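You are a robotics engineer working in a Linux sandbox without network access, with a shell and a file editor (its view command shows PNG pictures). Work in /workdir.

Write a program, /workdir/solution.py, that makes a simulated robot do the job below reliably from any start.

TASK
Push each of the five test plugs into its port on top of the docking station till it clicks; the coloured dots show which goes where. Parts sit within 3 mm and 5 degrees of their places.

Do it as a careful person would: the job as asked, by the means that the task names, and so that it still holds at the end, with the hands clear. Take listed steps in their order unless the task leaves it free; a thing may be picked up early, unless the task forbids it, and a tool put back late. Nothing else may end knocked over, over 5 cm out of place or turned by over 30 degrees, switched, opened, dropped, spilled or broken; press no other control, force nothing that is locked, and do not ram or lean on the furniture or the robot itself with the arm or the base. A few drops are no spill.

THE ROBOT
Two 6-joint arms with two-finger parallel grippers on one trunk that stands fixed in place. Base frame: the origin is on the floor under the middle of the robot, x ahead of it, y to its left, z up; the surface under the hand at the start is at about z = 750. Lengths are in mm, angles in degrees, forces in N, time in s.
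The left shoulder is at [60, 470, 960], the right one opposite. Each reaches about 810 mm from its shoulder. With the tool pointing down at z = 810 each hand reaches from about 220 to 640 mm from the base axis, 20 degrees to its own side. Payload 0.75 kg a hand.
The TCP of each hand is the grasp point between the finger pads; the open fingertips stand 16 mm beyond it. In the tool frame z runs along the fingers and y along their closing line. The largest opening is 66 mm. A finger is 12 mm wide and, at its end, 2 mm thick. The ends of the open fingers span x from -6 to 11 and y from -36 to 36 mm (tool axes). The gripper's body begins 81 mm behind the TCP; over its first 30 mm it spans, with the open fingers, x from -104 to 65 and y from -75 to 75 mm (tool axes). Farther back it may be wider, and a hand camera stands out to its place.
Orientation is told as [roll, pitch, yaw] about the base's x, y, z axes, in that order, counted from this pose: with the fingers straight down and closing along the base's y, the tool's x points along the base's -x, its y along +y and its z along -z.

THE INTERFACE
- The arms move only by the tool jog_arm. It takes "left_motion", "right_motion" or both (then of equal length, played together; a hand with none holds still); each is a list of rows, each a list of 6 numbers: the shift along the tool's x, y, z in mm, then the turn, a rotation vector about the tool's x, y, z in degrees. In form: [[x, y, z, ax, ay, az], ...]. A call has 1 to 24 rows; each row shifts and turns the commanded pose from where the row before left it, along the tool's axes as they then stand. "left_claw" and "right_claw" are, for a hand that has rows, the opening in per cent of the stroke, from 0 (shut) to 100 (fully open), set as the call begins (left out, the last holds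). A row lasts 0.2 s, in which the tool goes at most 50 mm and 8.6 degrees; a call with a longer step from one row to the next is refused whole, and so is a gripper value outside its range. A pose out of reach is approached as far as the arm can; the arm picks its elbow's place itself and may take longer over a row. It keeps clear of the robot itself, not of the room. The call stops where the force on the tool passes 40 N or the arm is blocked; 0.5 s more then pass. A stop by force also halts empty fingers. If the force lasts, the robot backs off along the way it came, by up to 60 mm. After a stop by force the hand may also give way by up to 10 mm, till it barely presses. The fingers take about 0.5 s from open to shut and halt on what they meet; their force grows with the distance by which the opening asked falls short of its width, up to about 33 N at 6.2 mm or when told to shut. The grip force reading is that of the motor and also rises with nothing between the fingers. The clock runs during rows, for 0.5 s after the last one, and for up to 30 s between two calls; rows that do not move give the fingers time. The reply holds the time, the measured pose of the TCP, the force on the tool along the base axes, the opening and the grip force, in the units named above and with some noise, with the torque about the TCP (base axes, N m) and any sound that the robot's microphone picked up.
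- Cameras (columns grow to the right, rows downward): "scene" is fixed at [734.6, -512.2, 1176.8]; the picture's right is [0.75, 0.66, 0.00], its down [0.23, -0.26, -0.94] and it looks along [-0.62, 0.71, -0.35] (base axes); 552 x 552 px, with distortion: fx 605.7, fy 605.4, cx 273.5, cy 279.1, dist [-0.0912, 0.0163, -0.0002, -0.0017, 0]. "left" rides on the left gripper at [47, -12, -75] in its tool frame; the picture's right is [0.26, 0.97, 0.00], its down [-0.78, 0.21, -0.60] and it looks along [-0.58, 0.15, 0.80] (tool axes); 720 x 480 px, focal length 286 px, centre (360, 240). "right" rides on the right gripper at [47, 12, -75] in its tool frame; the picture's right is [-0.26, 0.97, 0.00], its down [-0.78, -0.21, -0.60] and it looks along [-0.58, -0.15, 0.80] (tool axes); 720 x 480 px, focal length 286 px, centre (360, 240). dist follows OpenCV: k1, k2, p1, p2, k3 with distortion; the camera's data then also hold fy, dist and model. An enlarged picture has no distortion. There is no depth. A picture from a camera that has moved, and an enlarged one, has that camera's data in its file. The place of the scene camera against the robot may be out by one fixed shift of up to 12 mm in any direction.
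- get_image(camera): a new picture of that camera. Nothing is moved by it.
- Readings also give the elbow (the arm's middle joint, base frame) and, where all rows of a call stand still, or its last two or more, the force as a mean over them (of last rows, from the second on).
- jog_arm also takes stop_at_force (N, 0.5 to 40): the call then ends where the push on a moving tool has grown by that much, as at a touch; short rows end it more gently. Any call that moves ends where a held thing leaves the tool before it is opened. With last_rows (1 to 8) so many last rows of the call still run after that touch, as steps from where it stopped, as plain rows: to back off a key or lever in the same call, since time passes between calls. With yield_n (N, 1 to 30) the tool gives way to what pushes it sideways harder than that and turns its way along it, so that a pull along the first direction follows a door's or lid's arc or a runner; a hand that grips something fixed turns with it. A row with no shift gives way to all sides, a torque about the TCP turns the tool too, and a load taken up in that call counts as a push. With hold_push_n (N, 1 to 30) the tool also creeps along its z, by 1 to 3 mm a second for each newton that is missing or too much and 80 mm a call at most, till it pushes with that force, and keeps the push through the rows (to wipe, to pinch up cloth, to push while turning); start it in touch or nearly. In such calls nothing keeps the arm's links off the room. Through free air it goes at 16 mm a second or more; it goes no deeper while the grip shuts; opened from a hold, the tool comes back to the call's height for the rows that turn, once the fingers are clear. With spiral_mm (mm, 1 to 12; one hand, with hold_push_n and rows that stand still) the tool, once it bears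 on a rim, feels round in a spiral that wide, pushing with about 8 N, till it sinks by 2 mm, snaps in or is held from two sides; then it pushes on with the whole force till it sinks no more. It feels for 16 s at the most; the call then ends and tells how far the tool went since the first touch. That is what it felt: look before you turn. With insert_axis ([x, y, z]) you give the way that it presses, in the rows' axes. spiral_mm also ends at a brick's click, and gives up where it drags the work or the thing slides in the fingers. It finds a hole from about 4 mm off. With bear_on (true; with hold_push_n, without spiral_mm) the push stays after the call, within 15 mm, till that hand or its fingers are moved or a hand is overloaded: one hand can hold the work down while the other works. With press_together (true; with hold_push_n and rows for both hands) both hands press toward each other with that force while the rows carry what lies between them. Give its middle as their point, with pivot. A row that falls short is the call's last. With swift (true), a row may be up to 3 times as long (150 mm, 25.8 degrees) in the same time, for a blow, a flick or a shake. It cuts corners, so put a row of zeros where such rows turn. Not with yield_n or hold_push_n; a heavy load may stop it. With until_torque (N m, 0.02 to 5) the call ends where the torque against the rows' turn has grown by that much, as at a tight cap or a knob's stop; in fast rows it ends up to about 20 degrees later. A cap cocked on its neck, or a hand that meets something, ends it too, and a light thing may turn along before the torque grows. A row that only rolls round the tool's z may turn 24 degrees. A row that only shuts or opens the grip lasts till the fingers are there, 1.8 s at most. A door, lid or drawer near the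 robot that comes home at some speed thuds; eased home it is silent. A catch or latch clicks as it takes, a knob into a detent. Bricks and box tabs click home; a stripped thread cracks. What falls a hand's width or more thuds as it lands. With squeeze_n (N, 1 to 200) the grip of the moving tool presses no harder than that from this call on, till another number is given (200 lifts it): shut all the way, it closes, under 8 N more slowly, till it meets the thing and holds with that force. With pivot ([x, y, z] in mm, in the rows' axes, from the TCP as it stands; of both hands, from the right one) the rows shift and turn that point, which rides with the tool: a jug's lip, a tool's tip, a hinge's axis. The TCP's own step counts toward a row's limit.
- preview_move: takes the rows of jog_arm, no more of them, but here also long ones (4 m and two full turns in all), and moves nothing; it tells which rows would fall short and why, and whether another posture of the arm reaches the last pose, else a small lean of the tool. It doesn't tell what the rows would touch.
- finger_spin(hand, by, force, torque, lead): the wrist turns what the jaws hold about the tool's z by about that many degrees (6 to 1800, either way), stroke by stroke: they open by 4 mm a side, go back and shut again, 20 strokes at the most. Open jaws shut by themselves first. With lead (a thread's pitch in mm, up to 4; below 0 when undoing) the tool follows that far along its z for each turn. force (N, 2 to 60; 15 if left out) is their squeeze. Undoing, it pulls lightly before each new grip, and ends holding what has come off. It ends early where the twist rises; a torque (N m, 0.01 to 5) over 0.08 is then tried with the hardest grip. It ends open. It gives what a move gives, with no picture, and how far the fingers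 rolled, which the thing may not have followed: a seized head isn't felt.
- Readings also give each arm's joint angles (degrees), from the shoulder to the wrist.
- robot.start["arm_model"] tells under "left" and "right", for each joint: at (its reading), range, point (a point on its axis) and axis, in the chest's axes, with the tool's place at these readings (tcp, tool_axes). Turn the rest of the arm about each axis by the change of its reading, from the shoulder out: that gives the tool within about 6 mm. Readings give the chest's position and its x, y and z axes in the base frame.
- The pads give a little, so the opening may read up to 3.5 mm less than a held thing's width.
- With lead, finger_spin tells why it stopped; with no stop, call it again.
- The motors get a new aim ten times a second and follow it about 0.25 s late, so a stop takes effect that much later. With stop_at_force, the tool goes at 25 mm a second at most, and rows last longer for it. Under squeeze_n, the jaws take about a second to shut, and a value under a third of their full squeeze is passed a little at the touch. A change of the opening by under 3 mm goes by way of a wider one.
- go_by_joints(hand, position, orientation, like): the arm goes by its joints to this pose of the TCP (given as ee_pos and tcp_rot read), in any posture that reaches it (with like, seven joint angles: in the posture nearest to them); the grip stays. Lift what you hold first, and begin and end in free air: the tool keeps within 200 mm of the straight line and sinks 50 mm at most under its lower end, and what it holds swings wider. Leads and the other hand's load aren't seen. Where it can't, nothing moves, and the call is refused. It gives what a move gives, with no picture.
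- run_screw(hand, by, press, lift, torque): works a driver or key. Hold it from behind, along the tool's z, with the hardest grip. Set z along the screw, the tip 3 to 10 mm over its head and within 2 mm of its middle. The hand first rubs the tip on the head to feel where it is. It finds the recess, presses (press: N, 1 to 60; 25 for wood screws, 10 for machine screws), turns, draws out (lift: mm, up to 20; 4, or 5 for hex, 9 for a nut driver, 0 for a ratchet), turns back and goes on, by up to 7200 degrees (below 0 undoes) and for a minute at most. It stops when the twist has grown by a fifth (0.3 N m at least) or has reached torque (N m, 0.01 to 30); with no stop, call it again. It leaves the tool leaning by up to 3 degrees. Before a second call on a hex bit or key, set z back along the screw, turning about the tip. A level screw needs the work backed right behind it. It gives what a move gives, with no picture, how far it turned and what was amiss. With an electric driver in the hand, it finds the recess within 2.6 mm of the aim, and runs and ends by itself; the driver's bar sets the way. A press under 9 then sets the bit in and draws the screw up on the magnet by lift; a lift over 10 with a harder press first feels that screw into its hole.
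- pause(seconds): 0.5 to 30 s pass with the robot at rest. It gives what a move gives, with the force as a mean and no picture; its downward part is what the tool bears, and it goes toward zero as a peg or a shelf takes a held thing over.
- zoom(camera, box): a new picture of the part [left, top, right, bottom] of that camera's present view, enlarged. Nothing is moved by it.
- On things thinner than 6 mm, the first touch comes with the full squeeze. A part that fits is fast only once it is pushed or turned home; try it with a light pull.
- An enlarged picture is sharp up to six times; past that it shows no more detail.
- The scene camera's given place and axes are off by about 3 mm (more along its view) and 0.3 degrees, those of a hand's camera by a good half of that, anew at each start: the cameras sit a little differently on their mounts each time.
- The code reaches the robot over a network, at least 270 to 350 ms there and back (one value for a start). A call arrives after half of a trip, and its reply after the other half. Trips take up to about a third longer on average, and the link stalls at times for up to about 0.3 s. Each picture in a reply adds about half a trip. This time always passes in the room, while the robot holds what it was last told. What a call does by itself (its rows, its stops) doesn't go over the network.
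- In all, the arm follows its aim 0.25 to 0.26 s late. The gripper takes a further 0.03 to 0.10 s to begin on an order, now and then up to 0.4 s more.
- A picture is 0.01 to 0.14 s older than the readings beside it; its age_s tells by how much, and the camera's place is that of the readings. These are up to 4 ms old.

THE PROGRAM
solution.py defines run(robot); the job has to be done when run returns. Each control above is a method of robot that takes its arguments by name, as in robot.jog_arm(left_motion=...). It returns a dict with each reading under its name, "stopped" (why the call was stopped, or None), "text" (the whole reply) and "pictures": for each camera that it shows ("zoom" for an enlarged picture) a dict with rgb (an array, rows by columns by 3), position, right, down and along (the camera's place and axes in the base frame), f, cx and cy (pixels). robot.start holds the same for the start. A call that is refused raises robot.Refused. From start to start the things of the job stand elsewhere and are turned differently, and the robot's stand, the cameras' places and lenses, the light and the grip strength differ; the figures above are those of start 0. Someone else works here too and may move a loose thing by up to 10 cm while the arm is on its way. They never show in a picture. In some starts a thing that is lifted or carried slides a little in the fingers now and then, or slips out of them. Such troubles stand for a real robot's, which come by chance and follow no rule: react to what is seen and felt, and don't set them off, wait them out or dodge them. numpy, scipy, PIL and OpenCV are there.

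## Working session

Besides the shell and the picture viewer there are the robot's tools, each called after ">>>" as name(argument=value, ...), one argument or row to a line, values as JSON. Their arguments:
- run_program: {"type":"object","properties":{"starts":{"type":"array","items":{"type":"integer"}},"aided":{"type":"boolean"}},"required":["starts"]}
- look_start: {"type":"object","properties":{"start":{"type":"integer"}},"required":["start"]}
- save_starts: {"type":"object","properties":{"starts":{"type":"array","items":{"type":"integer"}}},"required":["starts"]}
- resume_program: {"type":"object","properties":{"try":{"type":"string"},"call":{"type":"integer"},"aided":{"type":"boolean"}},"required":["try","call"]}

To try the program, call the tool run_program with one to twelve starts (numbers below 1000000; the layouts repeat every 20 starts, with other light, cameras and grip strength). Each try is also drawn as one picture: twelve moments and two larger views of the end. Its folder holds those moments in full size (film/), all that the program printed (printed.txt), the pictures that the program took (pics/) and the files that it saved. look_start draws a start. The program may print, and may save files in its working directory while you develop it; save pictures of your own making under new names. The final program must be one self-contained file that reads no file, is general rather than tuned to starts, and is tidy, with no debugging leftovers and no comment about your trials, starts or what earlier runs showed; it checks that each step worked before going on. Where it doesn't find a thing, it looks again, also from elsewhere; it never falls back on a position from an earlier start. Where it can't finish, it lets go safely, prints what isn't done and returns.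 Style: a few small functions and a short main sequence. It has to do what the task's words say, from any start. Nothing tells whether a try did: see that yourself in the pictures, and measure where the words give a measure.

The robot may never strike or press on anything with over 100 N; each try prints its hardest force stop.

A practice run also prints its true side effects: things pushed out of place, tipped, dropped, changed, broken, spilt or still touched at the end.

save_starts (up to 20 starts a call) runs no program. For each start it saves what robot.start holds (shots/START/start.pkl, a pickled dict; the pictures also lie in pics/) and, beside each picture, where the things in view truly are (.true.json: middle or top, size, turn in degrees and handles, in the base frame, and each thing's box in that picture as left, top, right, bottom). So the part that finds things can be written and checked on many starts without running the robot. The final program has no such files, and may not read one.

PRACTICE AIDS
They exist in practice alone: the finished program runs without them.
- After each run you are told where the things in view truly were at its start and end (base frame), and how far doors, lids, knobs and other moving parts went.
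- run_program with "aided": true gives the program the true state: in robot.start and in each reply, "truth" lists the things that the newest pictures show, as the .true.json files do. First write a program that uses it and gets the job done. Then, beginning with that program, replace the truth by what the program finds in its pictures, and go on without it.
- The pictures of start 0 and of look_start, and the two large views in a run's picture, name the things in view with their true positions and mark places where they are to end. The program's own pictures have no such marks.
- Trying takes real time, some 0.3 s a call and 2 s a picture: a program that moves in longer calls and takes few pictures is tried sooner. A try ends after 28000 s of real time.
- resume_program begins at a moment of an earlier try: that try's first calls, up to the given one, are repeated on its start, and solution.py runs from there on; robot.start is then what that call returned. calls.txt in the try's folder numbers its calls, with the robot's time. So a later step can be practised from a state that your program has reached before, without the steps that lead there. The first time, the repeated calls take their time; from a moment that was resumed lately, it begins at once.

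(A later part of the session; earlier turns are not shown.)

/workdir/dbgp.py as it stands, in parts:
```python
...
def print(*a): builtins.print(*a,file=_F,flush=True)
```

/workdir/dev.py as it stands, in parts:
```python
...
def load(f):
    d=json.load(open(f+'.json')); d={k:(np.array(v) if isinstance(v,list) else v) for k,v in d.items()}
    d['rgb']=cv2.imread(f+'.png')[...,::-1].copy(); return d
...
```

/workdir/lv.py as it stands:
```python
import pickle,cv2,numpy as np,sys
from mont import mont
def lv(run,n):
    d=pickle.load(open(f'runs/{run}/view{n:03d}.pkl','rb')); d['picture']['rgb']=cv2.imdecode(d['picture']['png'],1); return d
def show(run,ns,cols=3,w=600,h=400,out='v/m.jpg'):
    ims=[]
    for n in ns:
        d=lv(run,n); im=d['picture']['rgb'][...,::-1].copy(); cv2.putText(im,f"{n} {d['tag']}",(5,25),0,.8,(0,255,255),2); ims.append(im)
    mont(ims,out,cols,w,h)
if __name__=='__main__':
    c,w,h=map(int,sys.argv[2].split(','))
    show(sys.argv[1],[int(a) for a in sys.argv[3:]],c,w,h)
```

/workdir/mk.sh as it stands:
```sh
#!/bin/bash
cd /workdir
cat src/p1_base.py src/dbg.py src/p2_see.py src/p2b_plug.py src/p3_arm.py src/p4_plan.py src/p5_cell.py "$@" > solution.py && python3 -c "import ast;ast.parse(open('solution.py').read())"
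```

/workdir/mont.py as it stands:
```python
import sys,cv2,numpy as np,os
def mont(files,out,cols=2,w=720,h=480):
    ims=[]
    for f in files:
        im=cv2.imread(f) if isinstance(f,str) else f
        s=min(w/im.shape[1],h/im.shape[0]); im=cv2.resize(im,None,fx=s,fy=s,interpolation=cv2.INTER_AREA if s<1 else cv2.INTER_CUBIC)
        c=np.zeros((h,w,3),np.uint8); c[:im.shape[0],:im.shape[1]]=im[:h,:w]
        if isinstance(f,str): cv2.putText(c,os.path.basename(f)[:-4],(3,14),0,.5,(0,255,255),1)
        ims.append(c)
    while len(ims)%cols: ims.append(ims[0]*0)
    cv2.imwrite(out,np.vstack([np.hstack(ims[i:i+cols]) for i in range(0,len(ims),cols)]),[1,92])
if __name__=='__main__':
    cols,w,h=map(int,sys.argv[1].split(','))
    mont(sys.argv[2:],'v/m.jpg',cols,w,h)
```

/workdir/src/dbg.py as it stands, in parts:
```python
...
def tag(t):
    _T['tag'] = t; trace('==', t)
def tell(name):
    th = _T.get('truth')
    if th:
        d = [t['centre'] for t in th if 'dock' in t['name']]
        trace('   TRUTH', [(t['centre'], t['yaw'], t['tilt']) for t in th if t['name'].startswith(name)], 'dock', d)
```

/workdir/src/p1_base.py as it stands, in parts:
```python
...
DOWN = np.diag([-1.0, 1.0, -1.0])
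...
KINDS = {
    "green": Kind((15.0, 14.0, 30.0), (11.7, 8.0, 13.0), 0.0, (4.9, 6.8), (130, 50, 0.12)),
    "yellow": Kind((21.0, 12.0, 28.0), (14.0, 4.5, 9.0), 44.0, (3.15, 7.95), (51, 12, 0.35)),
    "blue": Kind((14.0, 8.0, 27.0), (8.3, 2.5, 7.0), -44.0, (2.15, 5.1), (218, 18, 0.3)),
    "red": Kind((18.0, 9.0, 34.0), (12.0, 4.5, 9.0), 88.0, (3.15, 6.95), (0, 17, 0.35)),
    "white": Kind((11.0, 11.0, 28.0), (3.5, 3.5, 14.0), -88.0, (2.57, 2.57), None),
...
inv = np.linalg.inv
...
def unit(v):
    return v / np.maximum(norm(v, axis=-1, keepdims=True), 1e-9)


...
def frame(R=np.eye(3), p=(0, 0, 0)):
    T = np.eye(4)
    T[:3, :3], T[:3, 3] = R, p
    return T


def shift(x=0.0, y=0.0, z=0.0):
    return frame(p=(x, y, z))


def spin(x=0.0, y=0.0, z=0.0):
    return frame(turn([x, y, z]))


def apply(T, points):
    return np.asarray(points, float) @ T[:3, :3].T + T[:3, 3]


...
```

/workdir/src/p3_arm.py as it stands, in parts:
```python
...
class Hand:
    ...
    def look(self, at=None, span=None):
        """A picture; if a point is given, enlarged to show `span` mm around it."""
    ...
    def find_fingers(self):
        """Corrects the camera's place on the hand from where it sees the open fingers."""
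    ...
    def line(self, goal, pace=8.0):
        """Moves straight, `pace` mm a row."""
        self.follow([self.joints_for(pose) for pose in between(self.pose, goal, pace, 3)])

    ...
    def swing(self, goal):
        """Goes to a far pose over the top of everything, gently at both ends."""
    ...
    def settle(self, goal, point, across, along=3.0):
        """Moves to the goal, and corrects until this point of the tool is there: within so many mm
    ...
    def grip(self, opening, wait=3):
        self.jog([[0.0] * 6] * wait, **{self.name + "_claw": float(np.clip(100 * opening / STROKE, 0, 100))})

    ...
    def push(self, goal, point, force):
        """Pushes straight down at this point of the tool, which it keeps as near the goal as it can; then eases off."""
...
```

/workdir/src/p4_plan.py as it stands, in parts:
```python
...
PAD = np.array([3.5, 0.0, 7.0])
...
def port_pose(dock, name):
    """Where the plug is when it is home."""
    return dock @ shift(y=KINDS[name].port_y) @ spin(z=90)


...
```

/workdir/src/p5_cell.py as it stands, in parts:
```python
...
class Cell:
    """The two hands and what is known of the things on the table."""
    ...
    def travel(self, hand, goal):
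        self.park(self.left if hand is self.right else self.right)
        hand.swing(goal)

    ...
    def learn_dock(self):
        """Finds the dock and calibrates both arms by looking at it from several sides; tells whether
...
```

```bash
cd /workdir; python3 - <<'E'
import pickle
st=pickle.load(open('shots/15/start.pkl','rb'))
open('src/e_resume.py','w').write('''
ARM_MODEL = %r
class Resumed:
    def __init__(self, robot):
        self.robot = robot
        r = robot.jog_arm(left_motion=[[0.0] * 6] * 3, right_motion=[[0.0] * 6] * 3, left_claw=100, right_claw=100)
        robot.pause(seconds=2)
        self.start = dict(robot.pause(seconds=1)); self.start['arm_model'] = ARM_MODEL
        self.start['pictures'] = {c: robot.get_image(camera=c)['pictures'][c] for c in ('left', 'right')}
    def __getattr__(self, k):
        return getattr(self.robot, k)
''' % st['arm_model'])
E
cat > src/e_tilt.py <<'E'

def watch_pose(hand, point, azimuth, away, elevation=28):
    return shift(*point) @ spin(z=azimuth) @ spin(y=elevation - 57) @ frame(DOWN) @ shift(-away * 0.53, 0, -away * 0.85) if False else \
        shift(*point) @ spin(z=azimuth) @ spin(y=elevation) @ shift(x=-away) @ spin(y=-57) @ frame(DOWN)

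def run(robot):
    robot = Resumed(robot)
    cell = Cell(robot)
    for h in cell.hands: h.find_fingers()
    cell.learn_dock()
    A, B = cell.right, cell.left
    def see(name, what):
        tag(what + ' ' + name)
        p = apply(port_pose(cell.dock, name), [0, 0, 8])
        A.look(p, 90); B.look(p, 80); tell(name)
    # press on blue with shut fingers
    name = 'blue'; home = port_pose(cell.dock, name)
    tip = np.array([5, 0, 16.0])
    pose = shift(*apply(home, [0, 0, 28])) @ spin(z=30) @ frame(DOWN) @ shift(*-tip)
    A.grip(0)
    cell.travel(A, shift(z=30) @ pose)
    B.swing(watch_pose(B, home[:3, 3], -50, 230))
    see(name, 'before')
    for force in 10, 20:
        A.settle(shift(z=4) @ pose, tip, 1.0)
        A.push(shift(z=-1) @ pose, tip, force)
        see(name, 'pressed%d' % force)
        A.line(shift(z=15) @ pose)
        see(name, 'after%d' % force)
    for name in 'red', 'blue':
      for side in 0, 90:
        home = port_pose(cell.dock, name)
        width = KINDS[name].body[0 if side == 0 else 1]
        pose = shift(*apply(home, [0, 0, KINDS[name].body[2] - 10])) @ spin(z=side) @ spin(y=-15) @ frame(DOWN) @ shift(*-PAD)
        A.grip(width + 16)
        cell.travel(A, shift(z=30) @ pose)
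        B.swing(watch_pose(B, home[:3, 3], -50, 230))
        A.line(shift(z=10) @ pose); A.settle(pose, PAD, 1.0)
        see(name, 'around%d' % side)
        A.grip(width + 5); A.grip(0, 4)
        see(name, 'gripped%d' % side)
        A.push(shift(z=-1) @ A.pose, PAD, 15)
        see(name, 'pushed%d' % side)
        A.grip(width + 4, 5); A.grip(width + 12)
        A.line(shift(z=30) @ A.pose)
        see(name, 'free%d' % side)
E
./mk.sh src/e_resume.py src/e_tilt.py; python3 - <<'E'
exec(open('/workdir/ld.py').read().replace("'src/","'/workdir/src/")) if False else None
E
cd /workdir; python3 - <<'E'
exec(open('ld.py').read())
T=shift(0,0,0) @ spin(z=0) @ spin(y=28) @ shift(x=-230) @ spin(y=-57) @ frame(DOWN)
print(T, apply(inv(T),[0,0,0]), unit(apply(inv(T),[0,0,0])-[47,12,-75]))
E
```

```text
[[  -0.87    0.      0.48 -203.08]
 [   0.      1.      0.      0.  ]
 [  -0.48    0.     -0.87  107.98]
 [   0.      0.      0.      1.  ]] [-125.27    0.    192.89] [-0.54 -0.04  0.84]
```

>>> resume_program(
  try="014_start15",
  call=170,
  aided=true,
)

```text
start 15: the program ran to its end; ended at 676 s after 157 calls; force stops 0; side effects: none; picture: runs/015_start15/film.png
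truly, at the start (base frame, mm): red usb test plug middle [407.0, 5.0, 784.0], turned 0.0 degrees; yellow video test plug middle [361.0, -33.0, 768.0], turned 40.0 degrees; green network test plug middle [283.0, -49.0, 771.0], turned -68.0 degrees; blue charging test plug middle [327.0, 5.0, 783.0], turned 0.0 degrees; white audio test plug middle [477.0, 5.0, 755.0], turned 172.0 degrees; docking station middle [360.0, -195.0, 797.0], turned -90.0 degrees; test plug rack middle [367.0, 5.0, 761.0], turned 0.0 degrees; kitchen scale tare button middle [584.0, -290.0, 769.0], slid to -0.0 (shut 0.0, open 2.0); kitchen scale middle [670.0, -235.0, 759.0], turned -90.0 degrees
truly, at the end (base frame, mm): red usb test plug middle [360.0, -105.0, 849.0], turned 90.0 degrees; yellow video test plug middle [360.0, -149.0, 846.0], turned 90.0 degrees; green network test plug middle [360.0, -194.0, 845.0], turned -90.0 degrees; blue charging test plug middle [360.0, -237.0, 847.0], turned 91.0 degrees; white audio test plug middle [477.0, 5.0, 755.0], turned 172.0 degrees; docking station middle [360.0, -193.0, 797.0], turned -90.0 degrees; test plug rack middle [367.0, 9.0, 761.0], turned -2.0 degrees; kitchen scale tare button middle [584.0, -290.0, 769.0], slid to -0.0 (shut 0.0, open 2.0); kitchen scale middle [670.0, -235.0, 759.0], turned -90.0 degrees; microfibre cloth middle [613.0, 38.0, 753.0]
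truly, parts that move: kitchen scale tare button slides from 0 (shut) to 2 (open) mm: -0 at the start, -0 to -0 on the way, -0 at the end; fume fan switch slides from 0 (shut) to 12 (open) mm: 0 at the start, 0 to 0 on the way, 0 at the end
```

```bash
cd /workdir; grep -E "==|TRUTH|pushed|calibrated|heard" runs/015_start15/dbg.txt | grep -v "== dock" | cut -c1-210 | paste -sd' ' | sed 's/ *[0-9.]* ==/\n==/g' | cut -c1-330; python3 lv.py 015_start15 4,420,280 9 10 11 12 19 20 21 22 23 24 27 28
```

```text
 393.8 calibrated [array([0., 0., 0., 0., 0., 0., 0., 0., 0.]), array([ 0.  , -0.11, -0.05, -1.33,  0.79, -0.01, -0.  , -0.  , -0.  ])] [ 357.05 -196.2   835.97] [0.   0.   2.89] cost 0.15 1  399.7 calibrated [array([0., 0., 0., 0., 0., 0., 0., 0., 0.]), array([ 0.04,  0.21, -0.5 , -1.71,  0.91,  4.6 , -0.16,  0.12, -0.02])] [ 3
== before blue  460.1    TRUTH [([360.0, -236.0, 848.0], 90.0, 2)] dock [[360.0, -192.0, 797.0]]  466.2    pushed 10 [ 0.36 -0.26  0.21  0.77  0.91  1.49]
== pressed10 blue  467.7    TRUTH [([360.0, -236.0, 847.0], 90.0, 0)] dock [[360.0, -192.0, 797.0]]
== after10 blue  470.3    TRUTH [([360.0, -236.0, 847.0], 90.0, 0)] dock [[360.0, -192.0, 797.0]]  475.6    pushed 20 [ 0.02  0.23 -0.2   0.39 -0.22  1.12]
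== pressed20 blue  477.2    TRUTH [([360.0, -236.0, 847.0], 90.0, 0)] dock [[360.0, -192.0, 797.0]]
== after20 blue  479.7    TRUTH [([360.0, -236.0, 847.0], 90.0, 0)] dock [[360.0, -192.0, 797.0]]
== around0 red  508.9    TRUTH [([359.0, -105.0, 849.0], 92.0, 1)] dock [[360.0, -192.0, 797.0]]
== gripped0 red  513.7    TRUTH [([359.0, -105.0, 849.0], 92.0, 2)] dock [[360.0, -192.0, 797.0]]  517.6    pushed 15 [ 0.09 -0.2   0.09  2.01  1.2   0.69]
== pushed0 red  519.1    TRUTH [([359.0, -105.0, 848.0], 92.0, 1)] dock [[360.0, -192.0, 797.0]]
== free0 red  526.1    TRUTH [([359.0, -104.0, 849.0], 92.0, 1)] dock [[360.0, -192.0, 797.0]]
== around90 red  558.0    TRUTH [([359.0, -104.0, 849.0], 92.0, 1)] dock [[360.0, -192.0, 797.0]]
== gripped90 red  562.9    TRUTH [([359.0, -105.0, 849.0], 91.0, 2)] dock [[360.0, -192.0, 797.0]]  566.8    pushed 15 [ 0.31 -0.13 -0.16  0.55 -0.06  1.04]
== pushed90 red  568.3    TRUTH [([359.0, -105.0, 849.0], 91.0, 1)] dock [[360.0, -192.0, 797.0]]
== free90 red  575.1    TRUTH [([359.0, -105.0, 849.0], 91.0, 0)] dock [[360.0, -192.0, 797.0]]
== around0 blue  606.3    TRUTH [([360.0, -236.0, 847.0], 90.0, 0)] dock [[360.0, -192.0, 797.0]]
== gripped0 blue  611.1    TRUTH [([360.0, -237.0, 847.0], 90.0, 1)] dock [[360.0, -193.0, 797.0]]  615.2    pushed 15 [-0.1  -0.21  0.23  1.49  0.86  1.02]
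== pushed0 blue  616.7    TRUTH [([360.0, -237.0, 847.0], 91.0, 0)] dock [[360.0, -193.0, 797.0]]
== free0 blue  623.5    TRUTH [([360.0, -237.0, 847.0], 91.0, 0)] dock [[360.0, -193.0, 797.0]]
== around90 blue  657.0    TRUTH [([360.0, -237.0, 847.0], 91.0, 0)] dock [[360.0, -193.0, 797.0]]
== gripped90 blue  661.8    TRUTH [([358.0, -237.0, 847.0], 90.0, 1)] dock [[359.0, -193.0, 797.0]]  665.8    pushed 15 [ 0.18 -0.4  -0.24  1.72  0.19  0.96]
== pushed90 blue  667.4    TRUTH [([360.0, -237.0, 847.0], 91.0, 1)] dock [[360.0, -193.0, 797.0]]
== free90 blue  674.2    TRUTH [([360.0, -237.0, 847.0], 91.0, 1)] dock [[360.0, -193.0, 797.0]]
```

View /workdir/v/m.jpg

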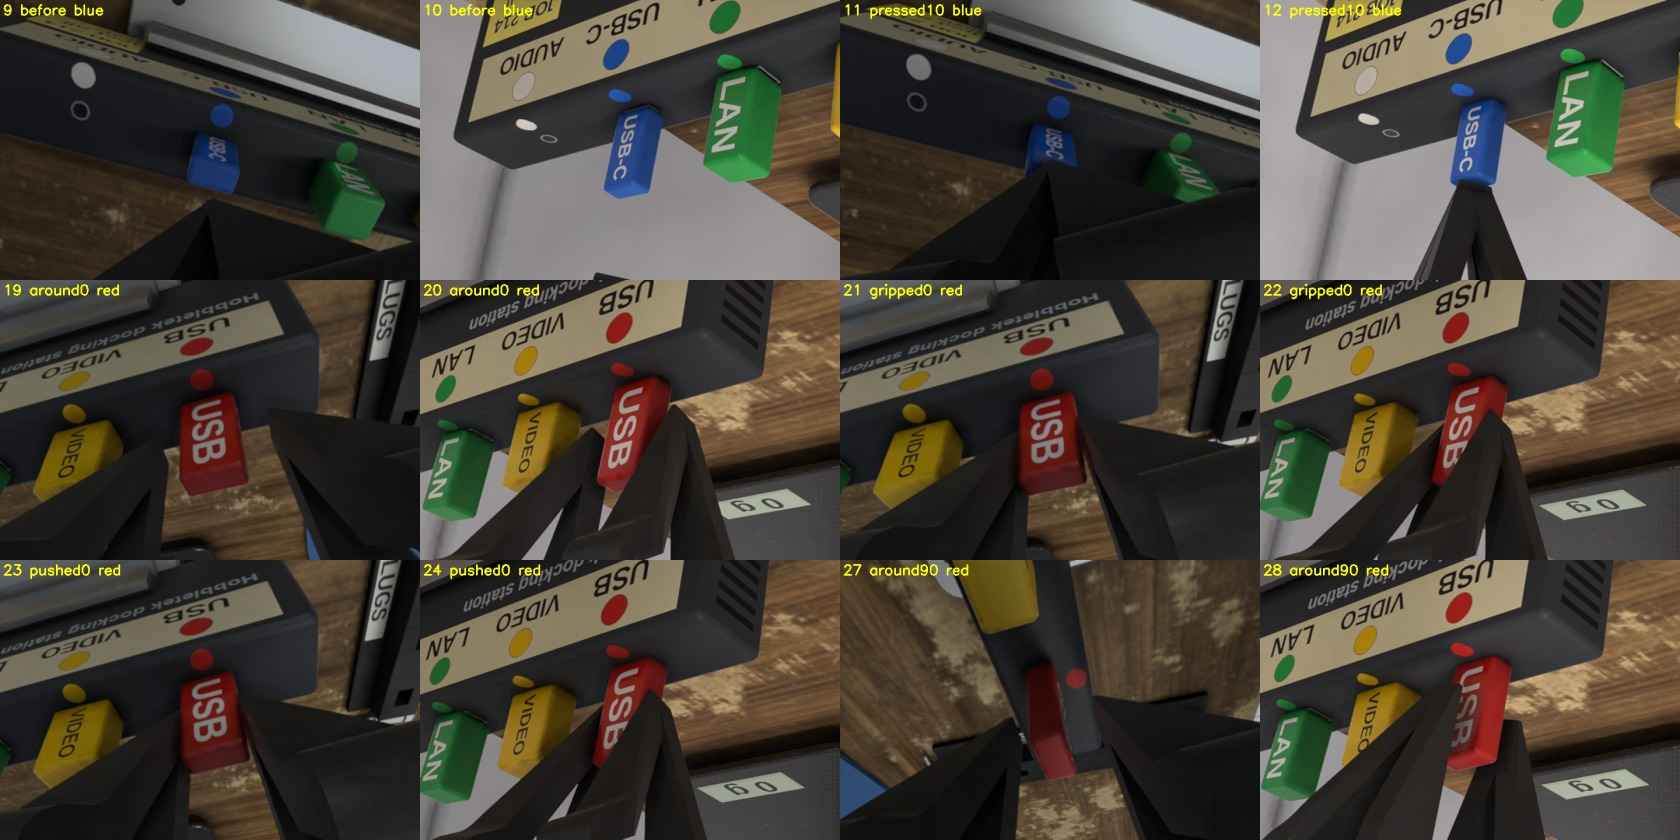

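```bash
cd /workdir; python3 lv.py 014_start3 4,420,280 51 52 53 54 57 58 59 60; cp v/m.jpg v/a.jpg; python3 lv.py 014_start16 4,420,280 35 36 38 39 40 41 8 13; cp v/m.jpg v/b.jpg; python3 - <<'E'
import cv2,numpy as np
cv2.imwrite('/workdir/v/m.jpg',np.vstack([cv2.imread('/workdir/v/a.jpg'),cv2.imread('/workdir/v/b.jpg')]))
E
grep -E "TRUTH|find |PLAN|places" runs/014_start3/dbg.txt | awk '$1>424 && $1<560' | cut -c1-190; echo; grep -E "TRUTH|find |PLAN|places" runs/014_start16/dbg.txt | awk '$1>240 && $1<400 || $1<94 && /white/' | cut -c1-200
```

```text
 424.6 PLAN yellow left 11.23 open 34.25 lean 110.0 [480.03 221.39 760.5 ] stretch 479.04
 447.5    find yellow 0.77 [367.01  76.63 760.15] [-0.12 -0.99 -0.02] [0.77 0.77 0.67 0.65 0.64]
 447.5    TRUTH [([368.0, 74.0, 758.0], 175.0, 76)] dock [[359.0, -143.0, 797.0]]
 447.5 PLAN yellow left 13.41 open 41.0 lean 90.0 [282.14 164.11 756.  ] stretch 387.35
 463.6    find yellow 1.17 [367.74  78.97 758.4 ] [-0.1  -0.96  0.25] [1.17 1.07 1.07 0.76 0.74]
 463.6    TRUTH [([368.0, 74.0, 758.0], 175.0, 76)] dock [[359.0, -143.0, 797.0]]
 463.6 PLAN yellow left 9.97 open 41.0 lean 90.0 [282.14 164.11 756.  ] stretch 388.2
 479.6    find yellow 0.72 [366.94  74.27 757.81] [-0.11 -0.99 -0.02] [0.72 0.7  0.64 0.62 0.56]
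 479.6    TRUTH [([368.0, 74.0, 758.0], 175.0, 76)] dock [[359.0, -143.0, 797.0]]
 479.6 PLAN yellow left 19.73 open 41.0 lean 110.0 [338.6  163.22 756.  ] stretch 385.32
 494.4    find yellow 0.74 [366.8   74.29 757.99] [-0.11 -0.99 -0.02] [0.74 0.74 0.65 0.65 0.58]
 494.4    TRUTH [([368.0, 74.0, 758.0], 175.0, 76)] dock [[359.0, -143.0, 797.0]]
 506.0    TRUTH [([370.0, 73.0, 790.0], 175.0, 75)] dock [[359.0, -143.0, 797.0]]
 514.5    TRUTH [([337.0, 160.0, 789.0], 163.0, 79)] dock [[359.0, -143.0, 797.0]]
 525.2    TRUTH [([339.0, 161.0, 756.0], 160.0, 90)] dock [[359.0, -143.0, 797.0]]
 525.2 PLAN yellow right 6.73 open 41.0 lean 50.0 [ 359.65 -102.6   836.  ] stretch 396.26
 547.0    find yellow 0 False False []
 547.0    TRUTH [([339.0, 161.0, 756.0], 160.0, 90)] dock [[359.0, -143.0, 797.0]]

  55.5    places white [(0.63, array([480.,  96., 756.])), (0.46, array([ 475., -161.,  756.])), (0.43, array([ 473., -101.,  756.])), (0.41, array([ 427., -172.,  756.])), (0.59, array([419.,  92., 7
  55.5    find white 0.46 [468.    94.77 750.73] [1.   0.04 0.  ] [0.46 0.39 0.38 0.23 0.21]
  55.5    find white 0.48 [434.99  93.17 749.89] [-1.   -0.06 -0.  ] [0.48 0.41 0.35 0.21 0.18]
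  55.5    find white 0.22 [ 473.06 -180.7   756.01] [ 0.15  0.99 -0.  ] [0.22 0.21 0.19 0.11 0.1 ]
  70.2    places white [(0.79, array([574., -42., 756.])), (0.43, array([496., -19., 756.])), (0.59, array([482.,  94., 756.])), (0.37, array([500., -46., 756.])), (0.3, array([501., -74., 756.])), (0
  70.2    find white 1.02 [559.5  -43.35 754.51] [0.99 0.14 0.  ] [1.02 1.02 0.87 0.87 0.46]
 243.5    TRUTH [([408.0, 110.0, 811.0], 2.0, 1)] dock [[460.0, -95.0, 797.0]]
 260.2    TRUTH [([413.0, 45.0, 788.0], -153.0, 86)] dock [[460.0, -95.0, 797.0]]
 271.2    TRUTH [([411.0, 43.0, 757.0], -167.0, 90)] dock [[460.0, -95.0, 797.0]]
 271.2 PLAN blue right 5.22 open 28.0 lean 50.0 [ 463.14 -141.51  836.  ] stretch 438.83
 295.2    find blue 0 False False []
 295.2    TRUTH [([358.0, 54.0, 757.0], -166.0, 90)] dock [[460.0, -95.0, 797.0]]
 317.1    places blue [(0.82, array([355.,  56., 757.])), (0.45, array([651.,  57., 754.])), (0.45, array([625., 212., 754.])), (0.29, array([668., 224., 757.])), (0.3, array([634., 135., 754.])), (0.
 317.1    find blue 1.43 [366.75  58.58 763.03] [-0.97 -0.23  0.02] [1.43 1.26 1.26 1.15 0.96]
 317.1    TRUTH [([358.0, 54.0, 757.0], -166.0, 90)] dock [[460.0, -95.0, 797.0]]
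 317.1 PLAN blue right 9.84 open 28.0 lean -45.0 [ 392.07 -183.18  757.  ] stretch 458.89
 343.9    find blue 0.73 [345.17  48.5  761.47] [0.97 0.23 0.02] [0.73 0.72 0.7  0.69 0.54]
 343.9    TRUTH [([358.0, 54.0, 757.0], -166.0, 90)] dock [[460.0, -95.0, 797.0]]
 343.9 PLAN blue left 12.67 open 28.0 lean 90.0 [391.94  52.88 757.  ] stretch 530.35
 369.8    find blue 1.1 [367.71  57.26 760.45] [-0.97 -0.23  0.  ] [1.1  0.97 0.93 0.81 0.62]
 369.8    TRUTH [([358.0, 54.0, 757.0], -166.0, 90)] dock [[460.0, -95.0, 797.0]]
 369.8 PLAN blue right 9.52 open 28.0 lean -70.0 [ 392.07 -183.18  757.  ] stretch 441.21
 394.5    find blue 1.01 [369.09  55.1  763.12] [-0.97 -0.23 -0.  ] [1.01 0.98 0.85 0.8  0.8 ]
 394.5    TRUTH [([358.0, 54.0, 757.0], -166.0, 90)] dock [[460.0, -95.0, 797.0]]
```

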